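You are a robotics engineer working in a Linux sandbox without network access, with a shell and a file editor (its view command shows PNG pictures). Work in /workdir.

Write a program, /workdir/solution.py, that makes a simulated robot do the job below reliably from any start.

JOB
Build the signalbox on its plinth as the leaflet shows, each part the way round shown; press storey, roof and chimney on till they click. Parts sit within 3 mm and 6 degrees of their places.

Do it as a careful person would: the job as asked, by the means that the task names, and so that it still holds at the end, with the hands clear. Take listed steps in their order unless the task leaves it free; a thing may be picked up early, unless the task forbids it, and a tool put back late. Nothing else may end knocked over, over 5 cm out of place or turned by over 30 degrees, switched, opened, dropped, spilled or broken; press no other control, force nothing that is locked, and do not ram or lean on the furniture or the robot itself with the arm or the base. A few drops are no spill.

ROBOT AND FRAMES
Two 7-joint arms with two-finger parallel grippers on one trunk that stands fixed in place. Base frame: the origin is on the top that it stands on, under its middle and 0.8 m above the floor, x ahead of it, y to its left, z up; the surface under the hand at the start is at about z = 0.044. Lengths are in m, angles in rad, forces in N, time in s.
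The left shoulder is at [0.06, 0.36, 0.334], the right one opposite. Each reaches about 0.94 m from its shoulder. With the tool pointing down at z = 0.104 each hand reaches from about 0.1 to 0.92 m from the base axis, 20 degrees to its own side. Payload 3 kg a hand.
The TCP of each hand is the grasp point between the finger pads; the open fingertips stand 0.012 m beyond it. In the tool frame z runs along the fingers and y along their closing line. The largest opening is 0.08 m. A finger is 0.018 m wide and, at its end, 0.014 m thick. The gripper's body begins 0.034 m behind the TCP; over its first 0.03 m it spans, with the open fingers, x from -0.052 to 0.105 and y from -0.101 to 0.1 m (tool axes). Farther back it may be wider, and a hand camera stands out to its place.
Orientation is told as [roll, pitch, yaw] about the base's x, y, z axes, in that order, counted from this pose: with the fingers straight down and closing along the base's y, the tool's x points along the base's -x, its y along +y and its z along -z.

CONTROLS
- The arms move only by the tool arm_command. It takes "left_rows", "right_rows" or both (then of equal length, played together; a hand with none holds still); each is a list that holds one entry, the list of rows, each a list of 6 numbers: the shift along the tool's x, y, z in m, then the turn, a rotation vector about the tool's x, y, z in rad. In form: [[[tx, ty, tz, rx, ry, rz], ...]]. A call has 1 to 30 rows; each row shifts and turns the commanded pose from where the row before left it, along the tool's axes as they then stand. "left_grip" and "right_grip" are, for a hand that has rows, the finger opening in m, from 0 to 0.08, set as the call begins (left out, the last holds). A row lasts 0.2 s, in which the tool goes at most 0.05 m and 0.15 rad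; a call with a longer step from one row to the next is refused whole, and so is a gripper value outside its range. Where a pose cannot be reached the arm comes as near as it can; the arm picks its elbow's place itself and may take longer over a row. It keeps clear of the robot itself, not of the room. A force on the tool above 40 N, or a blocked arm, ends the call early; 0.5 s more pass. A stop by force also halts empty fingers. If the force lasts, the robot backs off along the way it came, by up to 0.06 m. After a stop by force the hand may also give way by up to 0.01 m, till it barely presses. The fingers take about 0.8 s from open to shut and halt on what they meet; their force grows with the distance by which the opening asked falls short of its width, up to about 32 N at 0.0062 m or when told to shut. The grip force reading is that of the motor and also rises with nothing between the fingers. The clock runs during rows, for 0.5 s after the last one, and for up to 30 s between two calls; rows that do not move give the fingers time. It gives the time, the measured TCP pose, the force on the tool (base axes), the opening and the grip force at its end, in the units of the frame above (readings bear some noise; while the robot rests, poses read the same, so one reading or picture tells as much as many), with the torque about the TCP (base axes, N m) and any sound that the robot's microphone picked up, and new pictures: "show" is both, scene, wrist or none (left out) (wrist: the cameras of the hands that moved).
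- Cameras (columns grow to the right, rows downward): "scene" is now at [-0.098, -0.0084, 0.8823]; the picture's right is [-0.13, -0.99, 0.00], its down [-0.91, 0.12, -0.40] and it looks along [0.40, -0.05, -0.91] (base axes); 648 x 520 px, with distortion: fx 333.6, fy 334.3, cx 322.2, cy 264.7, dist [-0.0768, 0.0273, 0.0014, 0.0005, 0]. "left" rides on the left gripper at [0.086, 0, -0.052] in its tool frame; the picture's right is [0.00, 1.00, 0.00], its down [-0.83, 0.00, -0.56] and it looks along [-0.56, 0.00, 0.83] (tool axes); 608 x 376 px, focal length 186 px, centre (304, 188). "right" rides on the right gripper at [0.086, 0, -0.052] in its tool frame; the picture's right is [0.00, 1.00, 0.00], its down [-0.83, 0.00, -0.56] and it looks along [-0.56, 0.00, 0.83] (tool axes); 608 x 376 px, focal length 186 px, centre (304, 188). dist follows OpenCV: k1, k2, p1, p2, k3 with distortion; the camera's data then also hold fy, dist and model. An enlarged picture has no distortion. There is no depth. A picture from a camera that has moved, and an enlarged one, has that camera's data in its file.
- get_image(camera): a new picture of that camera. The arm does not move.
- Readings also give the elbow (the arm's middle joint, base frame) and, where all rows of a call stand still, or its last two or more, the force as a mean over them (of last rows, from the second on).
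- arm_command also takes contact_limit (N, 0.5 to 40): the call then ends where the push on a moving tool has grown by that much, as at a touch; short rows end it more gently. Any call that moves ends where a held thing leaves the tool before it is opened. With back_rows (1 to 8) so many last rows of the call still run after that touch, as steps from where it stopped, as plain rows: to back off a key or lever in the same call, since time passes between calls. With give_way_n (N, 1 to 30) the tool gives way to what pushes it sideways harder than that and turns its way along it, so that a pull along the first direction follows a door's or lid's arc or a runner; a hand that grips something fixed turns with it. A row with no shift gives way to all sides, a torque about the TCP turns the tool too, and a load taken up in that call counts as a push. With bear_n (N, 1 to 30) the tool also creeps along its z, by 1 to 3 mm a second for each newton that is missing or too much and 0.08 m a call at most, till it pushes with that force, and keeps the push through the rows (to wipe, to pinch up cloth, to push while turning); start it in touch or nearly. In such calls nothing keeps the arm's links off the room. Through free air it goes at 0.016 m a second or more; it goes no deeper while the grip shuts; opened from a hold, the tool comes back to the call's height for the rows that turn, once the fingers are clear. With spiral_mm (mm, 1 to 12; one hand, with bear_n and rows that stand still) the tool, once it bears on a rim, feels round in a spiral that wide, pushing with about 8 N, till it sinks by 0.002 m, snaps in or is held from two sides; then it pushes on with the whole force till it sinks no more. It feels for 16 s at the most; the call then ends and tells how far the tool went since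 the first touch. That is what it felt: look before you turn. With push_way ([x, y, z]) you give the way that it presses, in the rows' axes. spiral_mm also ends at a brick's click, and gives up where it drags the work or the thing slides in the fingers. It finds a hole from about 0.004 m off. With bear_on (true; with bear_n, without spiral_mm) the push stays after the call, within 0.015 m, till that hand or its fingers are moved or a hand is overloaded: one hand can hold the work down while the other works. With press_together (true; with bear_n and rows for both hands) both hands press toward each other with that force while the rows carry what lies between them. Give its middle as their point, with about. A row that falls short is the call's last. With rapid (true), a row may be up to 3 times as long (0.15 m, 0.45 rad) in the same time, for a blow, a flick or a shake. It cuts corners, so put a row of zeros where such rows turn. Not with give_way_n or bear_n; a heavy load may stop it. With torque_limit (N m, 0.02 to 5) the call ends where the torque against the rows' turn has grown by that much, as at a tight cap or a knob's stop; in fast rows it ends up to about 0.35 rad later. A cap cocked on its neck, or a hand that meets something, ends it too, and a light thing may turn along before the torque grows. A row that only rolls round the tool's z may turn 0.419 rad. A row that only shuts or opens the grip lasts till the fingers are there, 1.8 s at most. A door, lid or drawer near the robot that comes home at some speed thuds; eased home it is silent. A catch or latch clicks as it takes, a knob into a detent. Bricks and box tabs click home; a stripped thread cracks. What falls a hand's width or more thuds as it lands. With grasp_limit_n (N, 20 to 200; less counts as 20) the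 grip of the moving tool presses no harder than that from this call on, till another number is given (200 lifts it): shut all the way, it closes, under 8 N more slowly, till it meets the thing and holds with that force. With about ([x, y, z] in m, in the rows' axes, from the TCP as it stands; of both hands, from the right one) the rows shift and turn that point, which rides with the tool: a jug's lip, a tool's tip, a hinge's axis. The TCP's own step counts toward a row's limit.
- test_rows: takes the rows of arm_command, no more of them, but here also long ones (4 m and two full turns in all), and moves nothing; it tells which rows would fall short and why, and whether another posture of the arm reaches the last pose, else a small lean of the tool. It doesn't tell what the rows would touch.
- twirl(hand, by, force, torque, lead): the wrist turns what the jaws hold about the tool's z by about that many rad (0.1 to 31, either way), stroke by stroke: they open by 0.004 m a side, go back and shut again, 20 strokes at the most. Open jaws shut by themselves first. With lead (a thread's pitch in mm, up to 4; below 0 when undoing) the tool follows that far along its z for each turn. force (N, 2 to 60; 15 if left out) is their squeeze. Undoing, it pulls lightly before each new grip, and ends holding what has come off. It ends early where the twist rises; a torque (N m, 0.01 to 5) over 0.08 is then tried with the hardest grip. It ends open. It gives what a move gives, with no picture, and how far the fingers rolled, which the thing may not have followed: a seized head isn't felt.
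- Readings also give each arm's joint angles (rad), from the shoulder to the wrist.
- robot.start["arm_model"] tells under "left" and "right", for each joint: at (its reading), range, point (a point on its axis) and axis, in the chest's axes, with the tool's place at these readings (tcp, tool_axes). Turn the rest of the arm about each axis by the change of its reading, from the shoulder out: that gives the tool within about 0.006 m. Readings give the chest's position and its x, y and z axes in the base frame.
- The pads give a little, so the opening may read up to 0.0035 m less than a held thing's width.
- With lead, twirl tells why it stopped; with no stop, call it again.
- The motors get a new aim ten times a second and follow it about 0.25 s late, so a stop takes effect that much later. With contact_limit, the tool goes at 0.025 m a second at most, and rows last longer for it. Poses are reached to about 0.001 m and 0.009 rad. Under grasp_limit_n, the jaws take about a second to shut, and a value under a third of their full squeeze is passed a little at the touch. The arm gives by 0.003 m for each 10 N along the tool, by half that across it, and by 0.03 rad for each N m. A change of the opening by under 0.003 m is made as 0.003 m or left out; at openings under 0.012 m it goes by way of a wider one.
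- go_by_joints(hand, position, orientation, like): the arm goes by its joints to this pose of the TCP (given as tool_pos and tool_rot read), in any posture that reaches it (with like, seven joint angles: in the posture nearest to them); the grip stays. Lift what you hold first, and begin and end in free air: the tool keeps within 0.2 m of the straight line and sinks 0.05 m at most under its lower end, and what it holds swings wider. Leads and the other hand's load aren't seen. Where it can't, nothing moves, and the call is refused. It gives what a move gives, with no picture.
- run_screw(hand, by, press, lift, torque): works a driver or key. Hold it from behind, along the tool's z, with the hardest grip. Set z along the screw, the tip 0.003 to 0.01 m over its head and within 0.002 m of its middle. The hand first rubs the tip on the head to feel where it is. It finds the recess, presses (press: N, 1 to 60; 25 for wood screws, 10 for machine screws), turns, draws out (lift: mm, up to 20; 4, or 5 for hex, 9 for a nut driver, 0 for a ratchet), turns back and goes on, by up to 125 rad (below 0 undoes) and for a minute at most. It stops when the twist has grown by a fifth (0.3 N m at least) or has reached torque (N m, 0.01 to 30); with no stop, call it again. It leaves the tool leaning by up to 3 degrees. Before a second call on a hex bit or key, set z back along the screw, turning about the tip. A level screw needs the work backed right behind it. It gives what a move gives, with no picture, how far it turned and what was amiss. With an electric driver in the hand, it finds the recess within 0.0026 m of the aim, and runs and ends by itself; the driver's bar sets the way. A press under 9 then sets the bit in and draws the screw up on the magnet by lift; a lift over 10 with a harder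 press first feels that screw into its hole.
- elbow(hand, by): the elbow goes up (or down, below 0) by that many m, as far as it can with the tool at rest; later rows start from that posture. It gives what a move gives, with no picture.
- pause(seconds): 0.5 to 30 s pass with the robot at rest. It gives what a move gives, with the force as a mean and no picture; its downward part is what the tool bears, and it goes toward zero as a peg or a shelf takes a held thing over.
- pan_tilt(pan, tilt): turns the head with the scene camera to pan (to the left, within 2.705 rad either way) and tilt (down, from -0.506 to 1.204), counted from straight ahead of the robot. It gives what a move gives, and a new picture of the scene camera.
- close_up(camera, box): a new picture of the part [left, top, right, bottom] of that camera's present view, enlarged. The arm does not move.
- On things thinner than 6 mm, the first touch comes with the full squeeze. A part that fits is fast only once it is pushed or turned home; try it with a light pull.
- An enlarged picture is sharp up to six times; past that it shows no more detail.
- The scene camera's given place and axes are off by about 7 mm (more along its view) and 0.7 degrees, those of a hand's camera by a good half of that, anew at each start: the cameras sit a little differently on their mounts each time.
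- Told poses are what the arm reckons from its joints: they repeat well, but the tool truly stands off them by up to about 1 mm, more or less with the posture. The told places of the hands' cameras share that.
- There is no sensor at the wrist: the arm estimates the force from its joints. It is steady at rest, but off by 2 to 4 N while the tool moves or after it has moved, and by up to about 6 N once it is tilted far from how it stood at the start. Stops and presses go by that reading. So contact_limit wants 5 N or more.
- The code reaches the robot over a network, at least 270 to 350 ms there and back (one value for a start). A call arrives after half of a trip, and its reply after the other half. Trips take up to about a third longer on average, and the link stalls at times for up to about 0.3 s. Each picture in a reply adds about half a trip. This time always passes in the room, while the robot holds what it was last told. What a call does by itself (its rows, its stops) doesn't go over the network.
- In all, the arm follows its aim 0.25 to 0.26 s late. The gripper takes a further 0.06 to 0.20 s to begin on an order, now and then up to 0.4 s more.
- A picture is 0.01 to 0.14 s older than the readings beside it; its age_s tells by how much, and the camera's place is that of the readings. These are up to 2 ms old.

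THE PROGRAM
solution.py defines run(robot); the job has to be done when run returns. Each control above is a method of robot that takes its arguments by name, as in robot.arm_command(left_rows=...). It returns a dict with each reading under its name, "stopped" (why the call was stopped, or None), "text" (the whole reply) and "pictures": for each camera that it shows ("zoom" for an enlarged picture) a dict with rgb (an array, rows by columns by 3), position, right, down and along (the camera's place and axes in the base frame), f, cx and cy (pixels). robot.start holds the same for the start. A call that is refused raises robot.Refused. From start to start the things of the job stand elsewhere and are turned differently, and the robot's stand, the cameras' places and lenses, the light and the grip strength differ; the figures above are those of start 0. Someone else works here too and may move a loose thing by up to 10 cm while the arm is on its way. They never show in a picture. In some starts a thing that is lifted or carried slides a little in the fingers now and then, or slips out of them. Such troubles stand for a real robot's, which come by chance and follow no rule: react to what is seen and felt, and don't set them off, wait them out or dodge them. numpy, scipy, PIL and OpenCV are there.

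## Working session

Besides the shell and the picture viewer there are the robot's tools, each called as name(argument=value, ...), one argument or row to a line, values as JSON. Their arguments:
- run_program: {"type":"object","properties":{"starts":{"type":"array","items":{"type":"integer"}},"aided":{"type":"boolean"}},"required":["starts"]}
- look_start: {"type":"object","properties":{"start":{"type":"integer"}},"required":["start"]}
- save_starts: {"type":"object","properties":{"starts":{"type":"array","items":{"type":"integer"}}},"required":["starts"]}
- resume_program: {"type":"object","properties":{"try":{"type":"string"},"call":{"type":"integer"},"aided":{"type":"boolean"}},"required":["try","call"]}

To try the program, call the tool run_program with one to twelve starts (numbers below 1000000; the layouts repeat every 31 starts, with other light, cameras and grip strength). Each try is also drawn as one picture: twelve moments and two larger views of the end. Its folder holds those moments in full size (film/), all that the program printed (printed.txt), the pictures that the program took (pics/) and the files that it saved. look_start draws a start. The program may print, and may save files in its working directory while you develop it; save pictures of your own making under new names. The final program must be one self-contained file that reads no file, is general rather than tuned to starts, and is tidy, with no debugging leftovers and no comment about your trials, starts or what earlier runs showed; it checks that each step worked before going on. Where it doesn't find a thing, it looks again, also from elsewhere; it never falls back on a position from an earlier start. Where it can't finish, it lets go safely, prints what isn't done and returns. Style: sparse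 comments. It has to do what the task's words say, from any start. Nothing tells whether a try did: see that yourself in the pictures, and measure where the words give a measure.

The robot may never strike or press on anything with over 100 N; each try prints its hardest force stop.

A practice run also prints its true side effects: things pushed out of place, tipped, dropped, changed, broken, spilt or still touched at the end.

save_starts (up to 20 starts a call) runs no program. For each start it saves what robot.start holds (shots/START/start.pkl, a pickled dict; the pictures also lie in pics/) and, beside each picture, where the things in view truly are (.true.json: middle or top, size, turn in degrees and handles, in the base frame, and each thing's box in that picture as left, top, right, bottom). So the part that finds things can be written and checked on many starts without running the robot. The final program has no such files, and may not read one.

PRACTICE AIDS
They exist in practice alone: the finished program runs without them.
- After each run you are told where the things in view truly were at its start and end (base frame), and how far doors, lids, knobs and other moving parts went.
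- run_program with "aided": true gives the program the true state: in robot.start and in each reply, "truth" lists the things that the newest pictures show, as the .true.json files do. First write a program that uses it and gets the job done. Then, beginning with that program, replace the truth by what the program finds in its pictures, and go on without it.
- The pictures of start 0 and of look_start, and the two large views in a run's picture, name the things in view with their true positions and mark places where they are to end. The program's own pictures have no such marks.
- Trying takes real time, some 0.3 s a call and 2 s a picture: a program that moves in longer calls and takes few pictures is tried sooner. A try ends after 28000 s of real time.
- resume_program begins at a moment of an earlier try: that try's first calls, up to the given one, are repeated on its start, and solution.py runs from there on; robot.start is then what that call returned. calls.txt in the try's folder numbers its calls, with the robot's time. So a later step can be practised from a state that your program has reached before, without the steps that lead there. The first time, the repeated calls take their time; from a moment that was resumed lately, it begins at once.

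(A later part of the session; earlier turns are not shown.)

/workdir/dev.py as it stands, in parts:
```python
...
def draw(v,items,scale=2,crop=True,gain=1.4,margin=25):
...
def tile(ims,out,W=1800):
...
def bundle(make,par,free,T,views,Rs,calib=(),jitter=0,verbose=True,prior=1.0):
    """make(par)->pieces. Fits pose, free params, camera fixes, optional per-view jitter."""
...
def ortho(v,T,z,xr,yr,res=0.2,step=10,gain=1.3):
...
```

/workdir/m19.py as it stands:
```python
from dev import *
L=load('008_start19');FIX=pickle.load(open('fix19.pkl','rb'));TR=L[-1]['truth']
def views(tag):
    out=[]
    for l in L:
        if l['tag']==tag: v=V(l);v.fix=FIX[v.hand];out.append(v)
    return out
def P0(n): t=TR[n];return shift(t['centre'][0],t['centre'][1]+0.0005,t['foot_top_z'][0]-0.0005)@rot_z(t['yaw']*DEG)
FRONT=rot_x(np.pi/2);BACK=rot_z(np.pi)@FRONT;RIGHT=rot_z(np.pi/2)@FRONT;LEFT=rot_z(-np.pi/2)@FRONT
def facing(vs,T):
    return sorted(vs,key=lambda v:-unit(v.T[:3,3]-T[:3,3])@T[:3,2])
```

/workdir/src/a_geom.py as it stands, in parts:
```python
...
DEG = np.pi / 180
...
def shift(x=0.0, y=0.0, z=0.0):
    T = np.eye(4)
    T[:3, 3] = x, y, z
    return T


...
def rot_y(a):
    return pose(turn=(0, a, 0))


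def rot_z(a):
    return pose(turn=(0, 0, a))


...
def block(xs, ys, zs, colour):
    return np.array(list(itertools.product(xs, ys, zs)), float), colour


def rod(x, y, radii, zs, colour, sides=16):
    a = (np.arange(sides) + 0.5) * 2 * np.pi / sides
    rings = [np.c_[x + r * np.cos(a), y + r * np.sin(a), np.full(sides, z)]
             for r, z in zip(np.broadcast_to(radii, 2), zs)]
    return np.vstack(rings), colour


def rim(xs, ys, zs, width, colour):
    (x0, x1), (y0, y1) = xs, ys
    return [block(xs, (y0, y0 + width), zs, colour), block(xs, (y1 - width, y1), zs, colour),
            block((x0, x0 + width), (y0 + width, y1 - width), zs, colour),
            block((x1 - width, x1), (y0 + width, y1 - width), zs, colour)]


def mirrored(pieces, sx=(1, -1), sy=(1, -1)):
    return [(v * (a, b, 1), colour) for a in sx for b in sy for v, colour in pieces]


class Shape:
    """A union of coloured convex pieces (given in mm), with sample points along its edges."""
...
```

View /workdir/v/a.png

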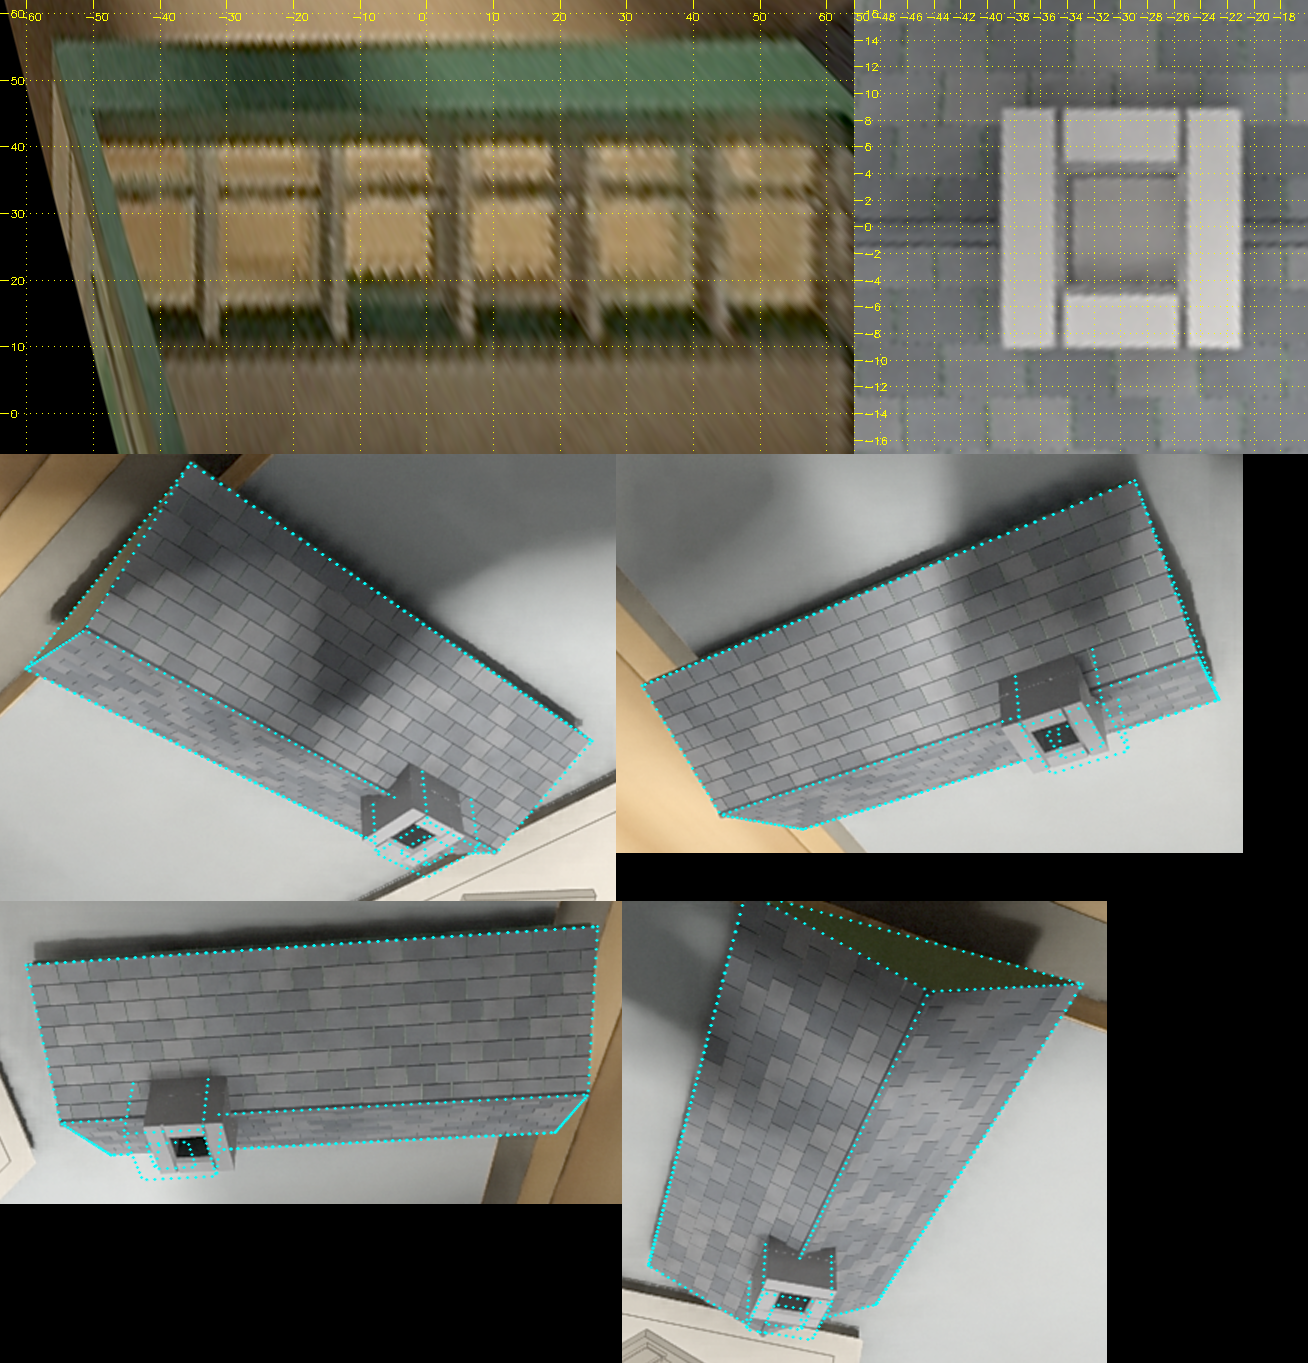

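```bash
cd /workdir && cat > t.py <<'E'
from m19 import *
ims=[]
vs=views('roof');T=P0('slate roof')
def make(p):
    X,Y=p['X'],p['Y']
    body=np.array([(x,y,z) for x in (-X,X) for y,z in ((-Y,p['z0']),(Y,p['z0']),(Y,p['z1']),(-Y,p['z1']),(0,p['zr']))],float)
    c=p['c'];return [(body,1)]+rim((c-p['s'],c+p['s']),(-p['s'],p['s']),(18,p['H']),p['w'],2)
par=dict(X=63,Y=35.6,z0=6,z1=7,zr=23.6,c=-30,s=9,H=34,w=4.2)
T,p=bundle(make,par,[],T,vs,[2,1.5,1])
T,p=bundle(make,p,['X','Y','z1','zr','c','s','w'],T,vs,[1,1,1,1],jitter=0.0003)
ims.append(ortho(vs[5],T@RIGHT,62.5,(-40,40),(-4,38),0.12,5,2))
vs=views('floor');T=P0('plank floor')
def make(p):
    z=p['z1']
    return [block((-p['X'],p['X']),(-p['Y'],p['Y']),(p['z0'],z),1)]+mirrored([block((p['qx0'],p['qx1']),(p['qy0'],p['qy1']),(z,p['qh']),1)])+rim((p['sx0'],p['sx1']),(p['sy0'],p['sy1']),(z,p['sh']),p['sw'],2)
par=dict(X=58,Y=32,z0=6,z1=10,qx0=46,qx1=52,qy0=20,qy1=26,qh=15,sx0=-20,sx1=42,sy0=-18,sy1=0,sh=18,sw=2.5)
T,p=bundle(lambda p:make(p)[:1],par,[],T,vs,[3,2,2,1.5,1])
for z in (10,18): ims.append(ortho(vs[3],T,z,(-64,64),(-38,38),0.15,5))
pickle.dump(T,open('/tmp/Tf.pkl','wb'))
vs=views('stairs');T=P0('green staircase')
mk=lambda p:[block((-11,11),(-33,33),(0,4),1),block((-11,11),(13,33),(4,64),1)]
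T,p=bundle(mk,{},[],T,vs,[2,2,1.5,1])
pickle.dump(T,open('/tmp/Tt.pkl','wb'))
for F in (RIGHT,LEFT): ims.append(ortho(facing(vs,T@F)[0],T@F,11,(-38,38),(-4,68),0.15,5,2))
tile(ims,'v/a.png')
E
python3 t.py
```

```text
inl 0.7641858279370961 med 0.5112522707750511 T [260.584 -93.385  13.881] [  -0.092   -0.115 -175.12 ]
{}
inl 0.8341980857386088 med 0.2991198175603555 T [260.596 -93.352  14.046] [  -0.096   -0.142 -175.082]
{'X': 62.97, 'Y': 35.67, 'z1': 6.39, 'zr': 23.33, 'c': -30.02, 's': 9.02, 'w': 4.1}
inl 0.41435723883968567 med 0.7019543913187616 T [231.786 288.146  10.327] [-3.247 -0.567 41.604]
{}
inl 0.3328462994894853 med 0.8276460504047886 T [ 215.071 -254.469   13.837] [  -0.55    -0.459 -114.287]
{}
```

View /workdir/v/a.png

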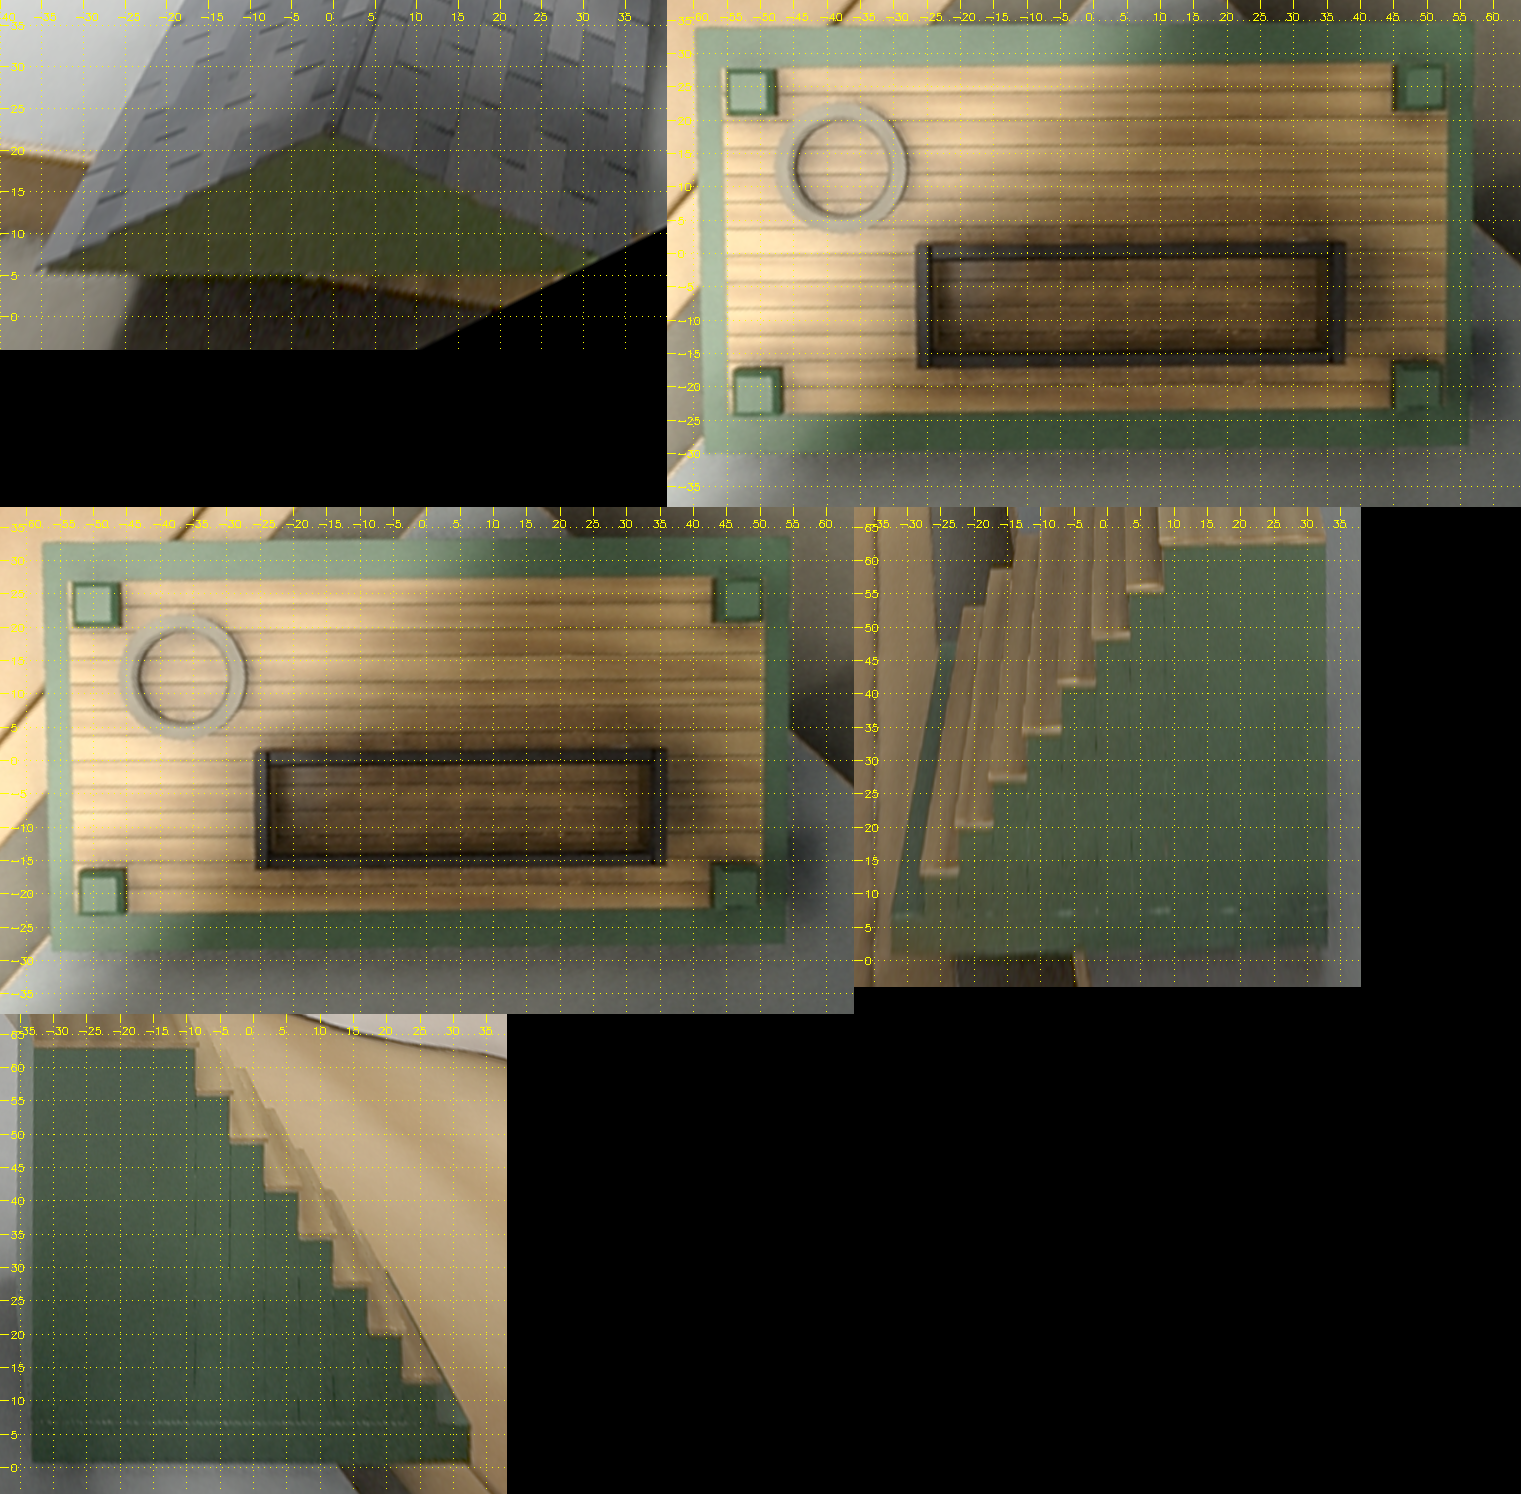

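```bash
cd /workdir && cat > t.py <<'E'
from m19 import *
ims=[]
vs=views('stairs');T=P0('green staircase')
def mk(p):
    out=[block((-11,11),(-33,33),(0,p['b']),1)]
    for k in range(8):
        y=p['y0']+k*(p['y7']-p['y0'])/7;z=p['z0']+k*(64-p['z0'])/7;y1=33 if k==7 else p['y0']+(k+1)*(p['y7']-p['y0'])/7
        out+=[block((-11,11),(y,y1),(p['b'],z-0.8),1),block((-11,11),(y-p['n'],y1),(z-0.8,z),2)]
    return out
p=dict(b=6,y0=-27.7,y7=8.6,z0=13.3,n=0.5)
T,p=bundle(mk,p,[],T,vs,[1.5,1.5,1,1]);T,p=bundle(mk,p,list(p),T,vs,[1,1,1],jitter=0.0003)
vs=views('lever');T=P0('lever frame')
def mk(p):
    out=[block((-28,28),(-6,6),(0,p['b']),1)]
    for k in range(6):
        x=(k-2.5)*p['d'];out+=[block((x-p['a'],x+p['a']),(-p['c'],p['c']),(p['b'],p['z']),2),rod(x,0,p['r'],(p['z'],p['H']),3,8),block((x-p['e'],x+p['e']),(-p['f'],p['f']),(p['b']-1,p['b']+0.3),3)]
    return out
p=dict(b=17,d=9,a=1,c=1.3,z=32,r=1.1,H=39,e=1.7,f=4.5)
T,p=bundle(lambda p:mk(p)[:1],p,['b'],T,vs,[3,3,2,2,1.5,1,1]);T,p=bundle(mk,p,list(p),T,vs,[1.5,1,1,.7,.7],jitter=0.0003)
ims+=[draw(v,[(Shape(mk(p),1),T)],1.5,gain=1.7) for v in vs[3:5]]
vs=views('heater');T=P0('black model heater')
def mk(p):
    return [rod(0,0,p['r'],(0,p['z1']),1),rod(0,0,(p['r'],p['r2']),(p['z1'],p['z2']),1),rod(0,0,p['r3'],(p['z2'],44),1,12)]
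p=dict(r=6.5,z1=22,r2=4.5,z2=25,r3=2)
T,p=bundle(mk,p,[],T,vs,[2,1.5,1]);T,p=bundle(mk,p,['r','r3'],T,vs,[1,1,1],jitter=0.0003)
for v in vs[1:3]:
    d=v.T[:3,3]-T[:3,3];F=shift(*T[:3,3])@rot_z(np.arctan2(d[1],d[0])+np.pi/2)@FRONT
    ims.append(ortho(v,F,6.5,(-10,10),(-4,34),0.08,2,2));ims.append(ortho(v,F,0,(-10,10),(10,48),0.08,2,2))
vs=views('chimney');t=TR['brick chimney']
ims.append(ortho(vs[3],shift(*t['centre'])@rot_z(t['yaw']*DEG),7.5,(-26,26),(-26,26),0.08,2,1.3))
tile(ims,'v/a.png')
sheet=[v.rgb[...,::-1] for v in views('walls')];tile([np.clip(255*(s/255.)**(1/1.4),0,255).astype(np.uint8) for s in sheet],'v/b.png',1830)
E
python3 t.py
```

```text
inl 0.559492326950311 med 0.8142434266708127 T [ 215.01  -254.475   13.516] [  -0.517   -0.379 -114.344]
{}
inl 0.7608007955804432 med 0.2650272522117632 T [ 215.342 -254.43    13.036] [  -0.199   -0.099 -114.142]
{'b': 7.11, 'y0': -27.68, 'y7': 8.65, 'z0': 13.98, 'n': 0.72}
inl 0.5943044178629874 med 0.671893242873919 T [163.623  45.441   0.646] [-0.792 -0.027 29.542]
{'b': 17.75}
inl 0.7482880470572544 med 0.3453828909761185 T [163.44   45.591   0.256] [ 0.115  0.035 29.531]
{'b': 17.98, 'd': 9.02, 'a': 0.95, 'c': 1.28, 'z': 32.26, 'r': 1.12, 'H': 38.07, 'e': 1.7, 'f': 5.14}
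inl 0.4361301670857202 med 1.0220871125690811 T [ 257.649 -309.47    14.473] [  -0.033   -0.227 -108.085]
{}
inl 0.6125953600621196 med 0.49335036692886236 T [ 257.57  -309.407   14.395] [  -0.072   -0.08  -109.224]
{'r': 6.43, 'r3': 2.0}
```

View /workdir/v/a.png

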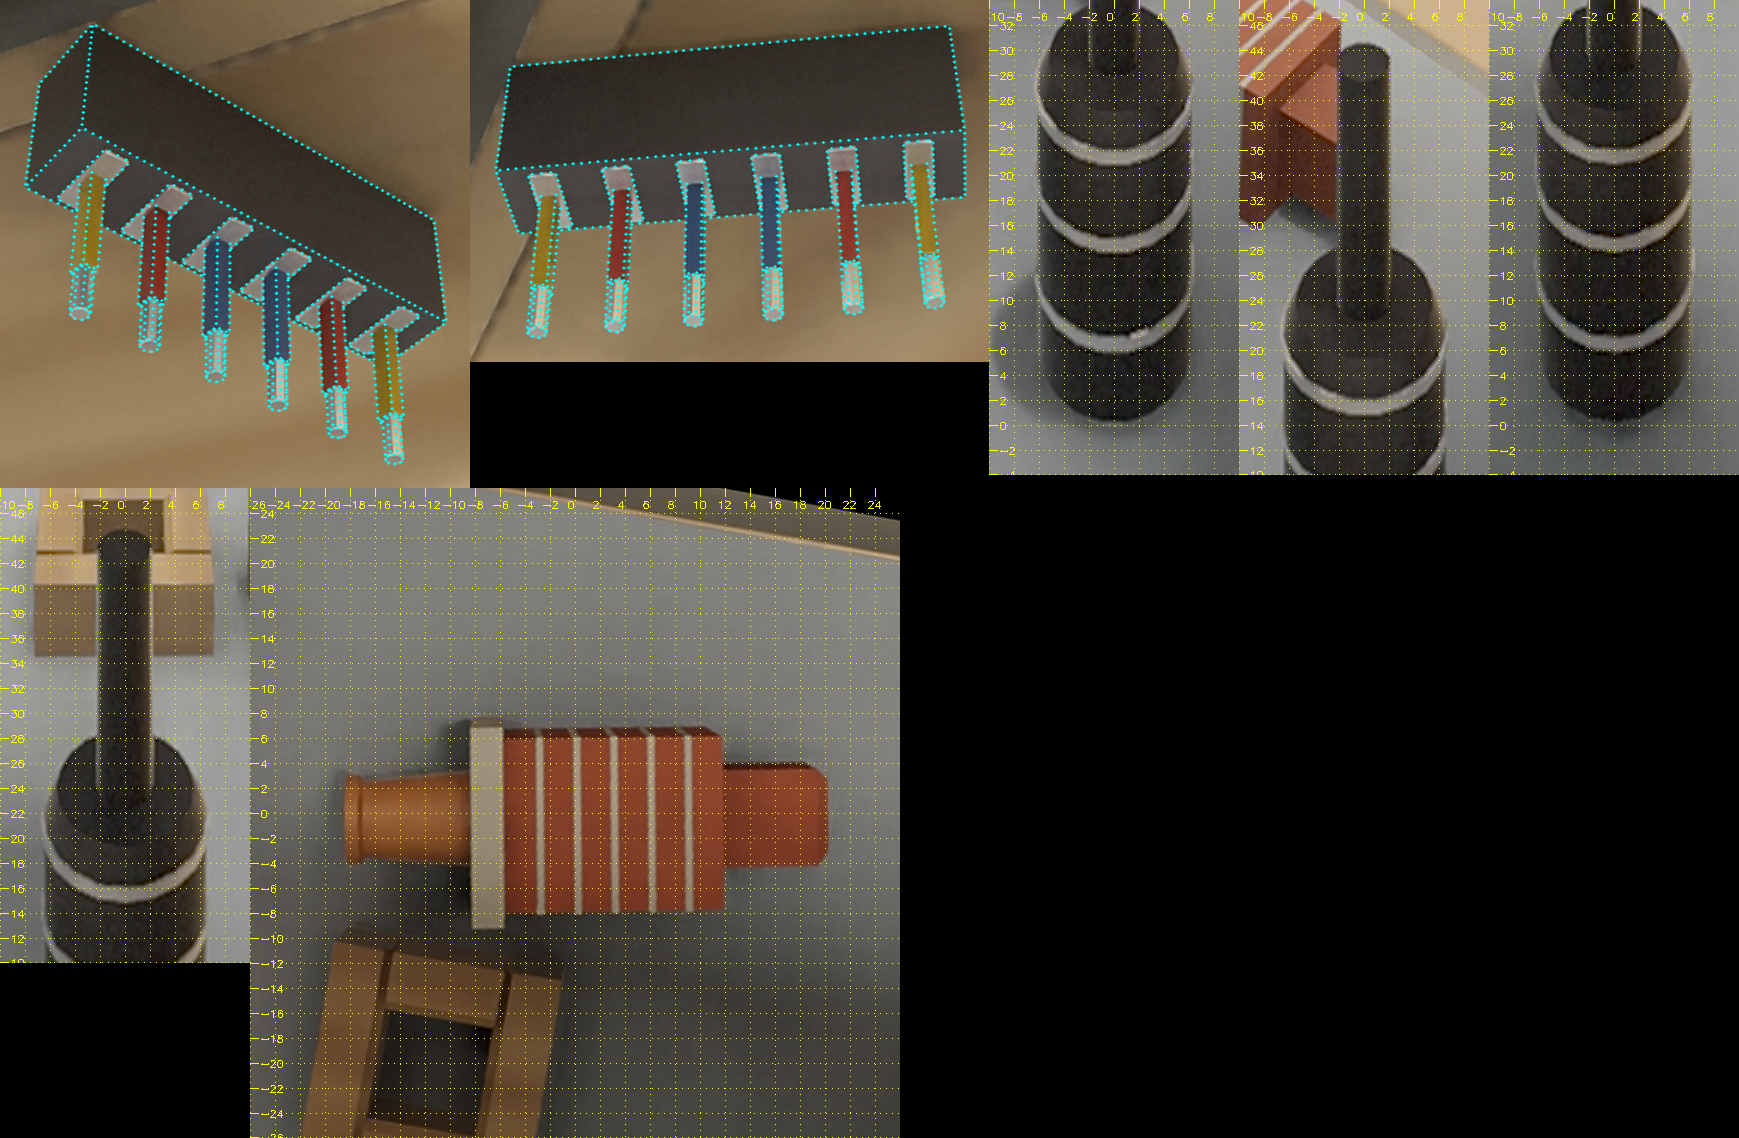

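View /workdir/v/b.png

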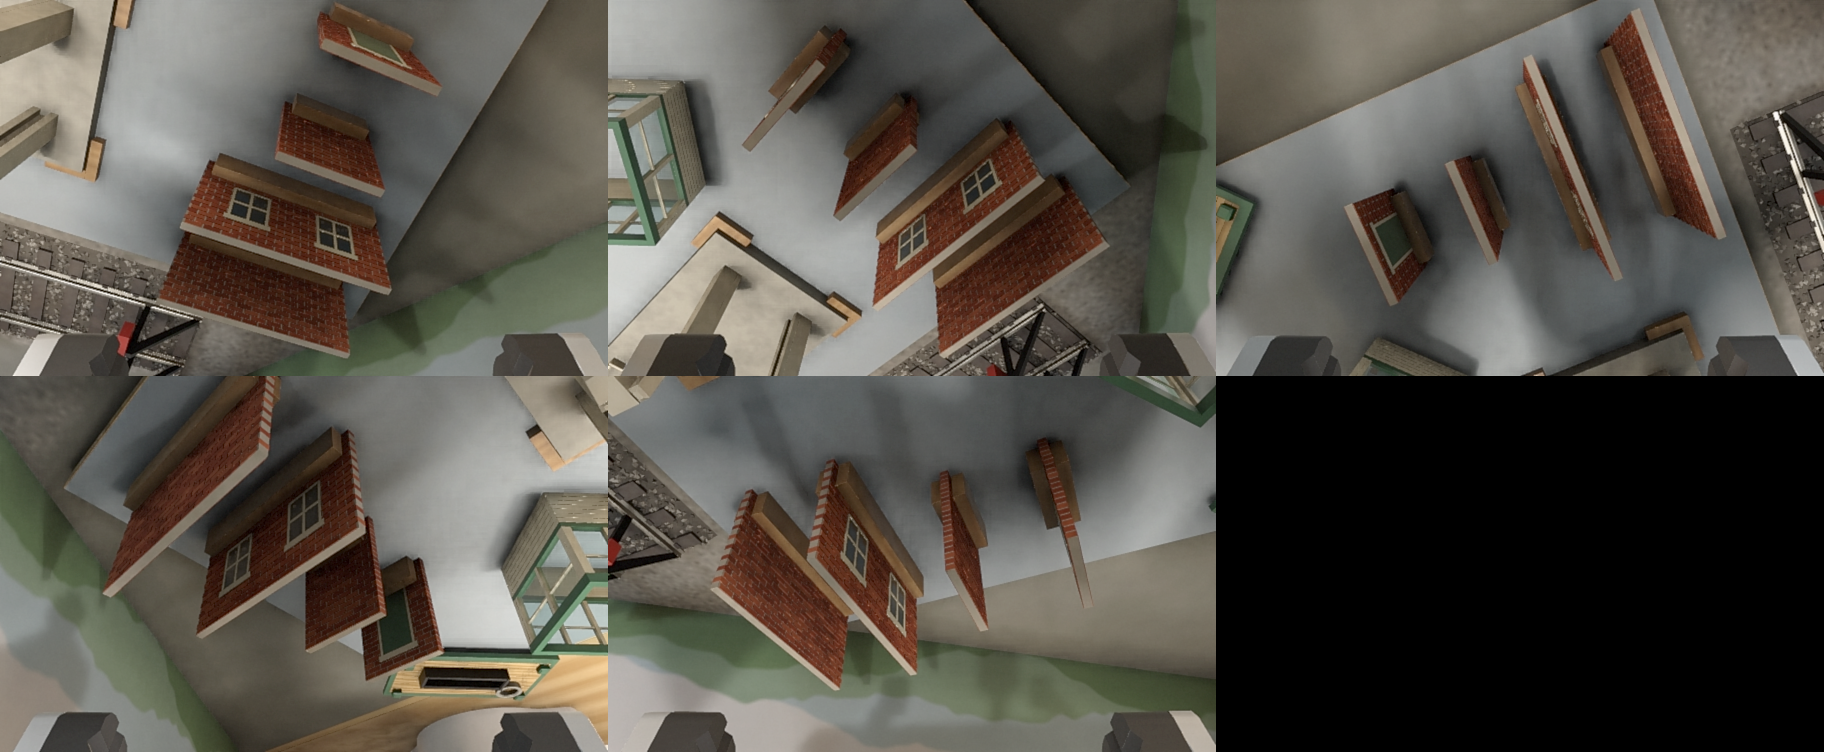

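```bash
cd /workdir
cat > t.py <<'E'
from m19 import *
ims=[]
vs=views('walls')
for n,hx in (('window wall',48.5),('door wall',22.5),('long blind wall',48.5),('short blind wall',22.5)):
    T=P0(n)
    mk=lambda p:[block((-p['X'],p['X']),(-2,2),(0,60),1)]+mirrored([block((-p['rx'],p['rx']),(p['r0'],p['r1']),(0,p['rh']),2)],sx=(1,))
    p=dict(X=hx,rx=hx-6,r0=2.5,r1=7,rh=10)
    T,p=bundle(lambda p:mk(p)[:1],p,[],T,vs,[1.5,1.5,1,1],verbose=False);T,p=bundle(mk,p,['X','rx','r1','rh'],T,vs,[3,3,2,2,1.5,1,1],jitter=0.0002)
    if 'blind' not in n:
        ims.append(ortho(vs[0] if n[0]=='w' else vs[2],T@(FRONT if n[0]=='w' else BACK),2,(-int(hx)-5,int(hx)+5),(-4,64),0.13,5,1.8))
        ims.append(ortho(vs[3],T@BACK,2,(-int(hx)-5,int(hx)+5),(-4,64),0.13,5,1.8))
vs=views('chimney');t=TR['brick chimney']
T=shift(*t['centre'])@rot_z(t['yaw']*DEG)@shift(0.020,-0.0005,0)@rot_y(-87*DEG)
def mk(p):
    s=p['s'];b=p['b'];c=p['c']
    return [block((-s,s),(-s,s),(1,p['z1']),1),block((-b,b),(-b,b),(p['z1'],p['z2']),1),block((-c,c),(-c,c),(p['z2'],p['z3']),2),rod(0,0,(p['r0'],p['r1']),(p['z3'],p['z4']),3),rod(0,0,p['r2'],(p['z4'],p['z5']),3)]
p=dict(s=3.9,b=7,c=8,z1=8,z2=26,z3=28.5,z4=37.5,z5=39,r0=3.7,r1=3.1,r2=3.6)
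T,p=bundle(mk,p,[],T,vs,[2,1.5,1,1]);T,p=bundle(mk,p,[k for k in p if k!='z1'],T,vs,[1,.7,.7,.5],jitter=0.0003)
ims+=[draw(v,[(Shape(mk(p),1),T)],2,gain=1.7) for v in vs[:3]]
T=shift(0.257,-0.37,0.014)
mk=lambda p:rim((-p['a'],p['a']),(-p['a'],p['a']),(0,p['h']),p['w'],1);p=dict(a=8.5,h=9,w=4)
T,p=bundle(mk,p,list(p),T,vs+views('heater')[1:3],[2,2,1.5,1,1,1])
tile(ims,'v/a.png')
E
python3 t.py
```

```text
inl 0.892807545648187 med 0.1759950697608013 T [452.559 260.874  13.175] [  0.02   -0.019 -89.843]
{'X': 48.34, 'rx': 44.51, 'r1': 8.04, 'rh': 14.93}
inl 0.7725522793573505 med 0.2422311278245488 T [362.432 260.639  13.552] [  0.011   0.03  -89.801]
{'X': 22.51, 'rx': 18.77, 'r1': 8.05, 'rh': 12.45}
inl 0.8040272779322878 med 0.1998756129199418 T [497.609 261.076  12.976] [ -0.009  -0.047 -89.84 ]
{'X': 48.41, 'rx': 44.48, 'r1': 8.07, 'rh': 15.34}
inl 0.845830659418787 med 0.16448976096498052 T [407.43  260.807  13.329] [ -0.038   0.033 -89.843]
{'X': 22.53, 'rx': 18.56, 'r1': 8.03, 'rh': 15.27}
inl 0.5477597941495791 med 0.8589206171859192 T [ 230.562 -336.494   20.135] [  3.689 -86.857  96.785]
{}
inl 0.7887063120797027 med 0.1331245885367354 T [ 230.574 -336.648   20.162] [  2.102 -86.849  98.433]
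{'s': 3.99, 'b': 7.0, 'c': 8.01, 'z2': 25.76, 'z3': 28.34, 'z4': 37.7, 'z5': 38.73, 'r0': 3.88, 'r1': 3.08, 'r2': 3.72}
inl 0.2608362778741348 med 0.7929811267858928 T [ 258.698 -369.167   16.293] [ -0.868 -11.879   0.518]
{'a': 9.42, 'h': 7.34, 'w': 4.8}
```

View /workdir/v/a.png

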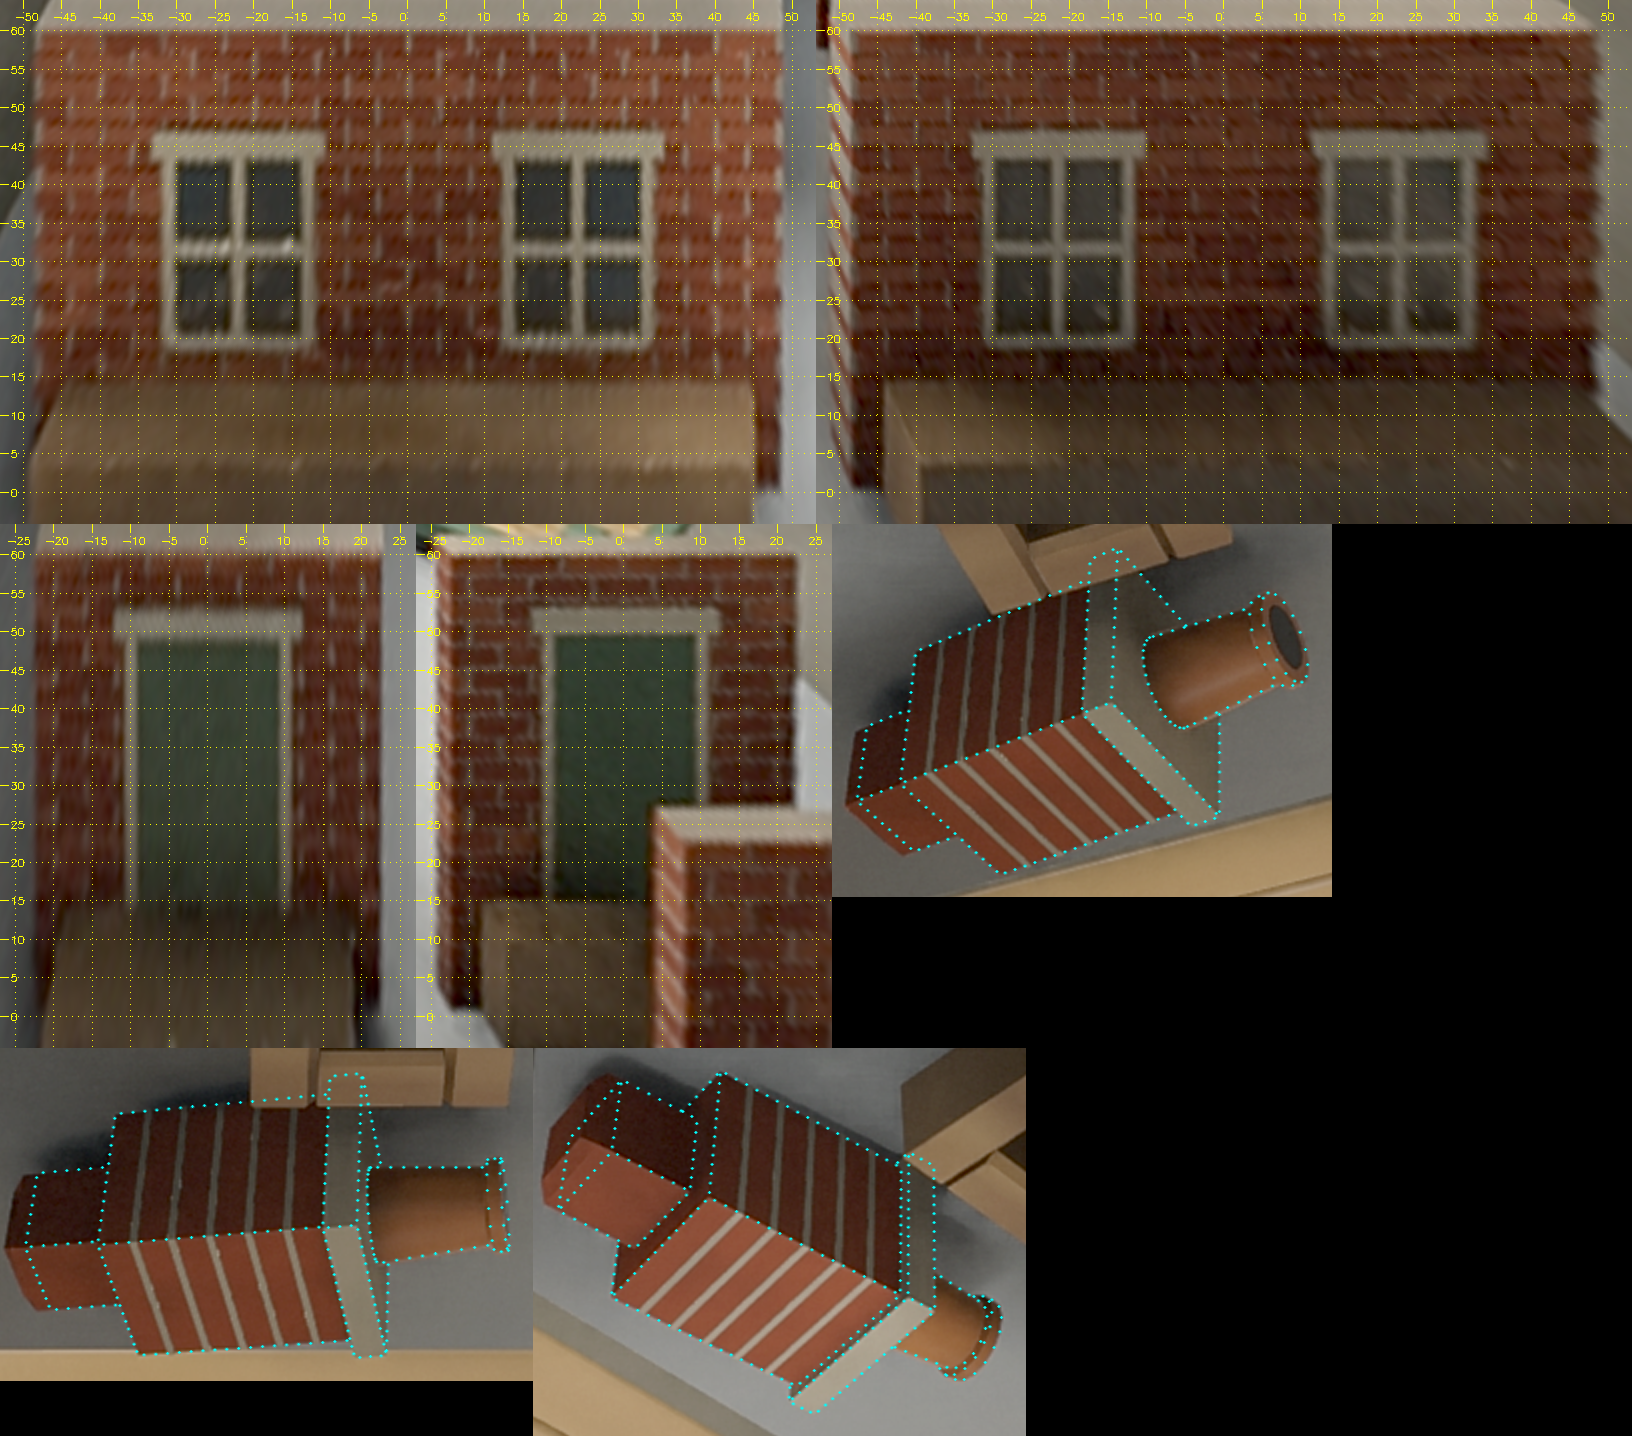

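```bash
cd /workdir
ls runs/008_start19 | head; tail -32 runs/008_start19/calls.txt | cut -c1-330; head -30 runs/008_start19/printed.txt | cut -c1-200
```

```text
calls.txt
film
film.png
log.pkl
pics
printed.txt
solution.py
98 177.4 s go_by_joints
99 179.5 s go_by_joints
100 181.6 s go_by_joints
101 181.9 s close_up
102 184.6 s go_by_joints
103 184.8 s close_up
104 191.1 s go_by_joints
105 191.4 s close_up
106 192.9 s go_by_joints
107 195.4 s go_by_joints
108 195.7 s close_up
109 197.6 s go_by_joints
110 197.9 s close_up
111 200.1 s go_by_joints
112 200.4 s close_up
113 202.2 s go_by_joints
114 205.0 s go_by_joints
115 205.3 s close_up
116 208.3 s go_by_joints
117 208.6 s close_up
118 210.8 s go_by_joints
119 212.8 s go_by_joints
120 214.5 s go_by_joints
121 216.0 s go_by_joints
122 218.0 s go_by_joints
123 218.3 s close_up
124 224.7 s go_by_joints
125 225.0 s close_up
126 226.2 s go_by_joints
127 231.1 s go_by_joints
128 232.7 s go_by_joints
129 234.4 s go_by_joints
park [[ 1.77805298e-04 -8.96779722e-01 -2.23993927e-04  2.04951346e+00
  -1.63471860e-04  1.98888693e+00 -2.99958333e-01]] [0.03]
plinth left 30 views
posture off [-0.2   0.    0.2  -0.    0.01  0.   -0.  ]
posture off [-0.08 -0.    0.08  0.    0.01 -0.   -0.01]
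storey left 17 views
posture off [-0.09 -0.    0.09  0.    0.   -0.   -0.  ]
posture off [-0.17 -0.    0.18  0.    0.01 -0.   -0.01]
posture off [-0.05  0.01  0.05 -0.    0.01 -0.   -0.01]
roof left 43 views
posture off [-0.22  0.    0.22 -0.   -0.02  0.    0.01]
posture off [-0.2   0.    0.2   0.   -0.02 -0.01  0.02]
posture off [-0.07 -0.    0.07 -0.   -0.01  0.01  0.01]
posture off [-0.07  0.    0.07  0.   -0.04 -0.    0.02]
posture off [ 0.05  0.02 -0.05 -0.    0.05  0.   -0.04]
lever left 16 views
posture off [ 0.05  0.   -0.05  0.   -0.01 -0.    0.  ]
posture off [-0.1   0.    0.1  -0.   -0.01  0.    0.  ]
stairs left 16 views
heater left 9 views
chimney left 7 views
walls left 22 views
posture off [ 0.1  -0.   -0.1   0.    0.01  0.   -0.01]
park [[ 2.24001812e-04 -8.96721509e-01 -1.47896592e-04  2.04944861e+00
  -7.28044012e-05  1.98885439e+00 -2.99803529e-01]] [0.03]
plinth right 30 views
posture off [-0.1   0.    0.1  -0.   -0.01  0.    0.01]
posture off [-0.04  0.    0.05  0.   -0.03 -0.    0.02]
floor right 19 views
trouble the right arm refused its way
```

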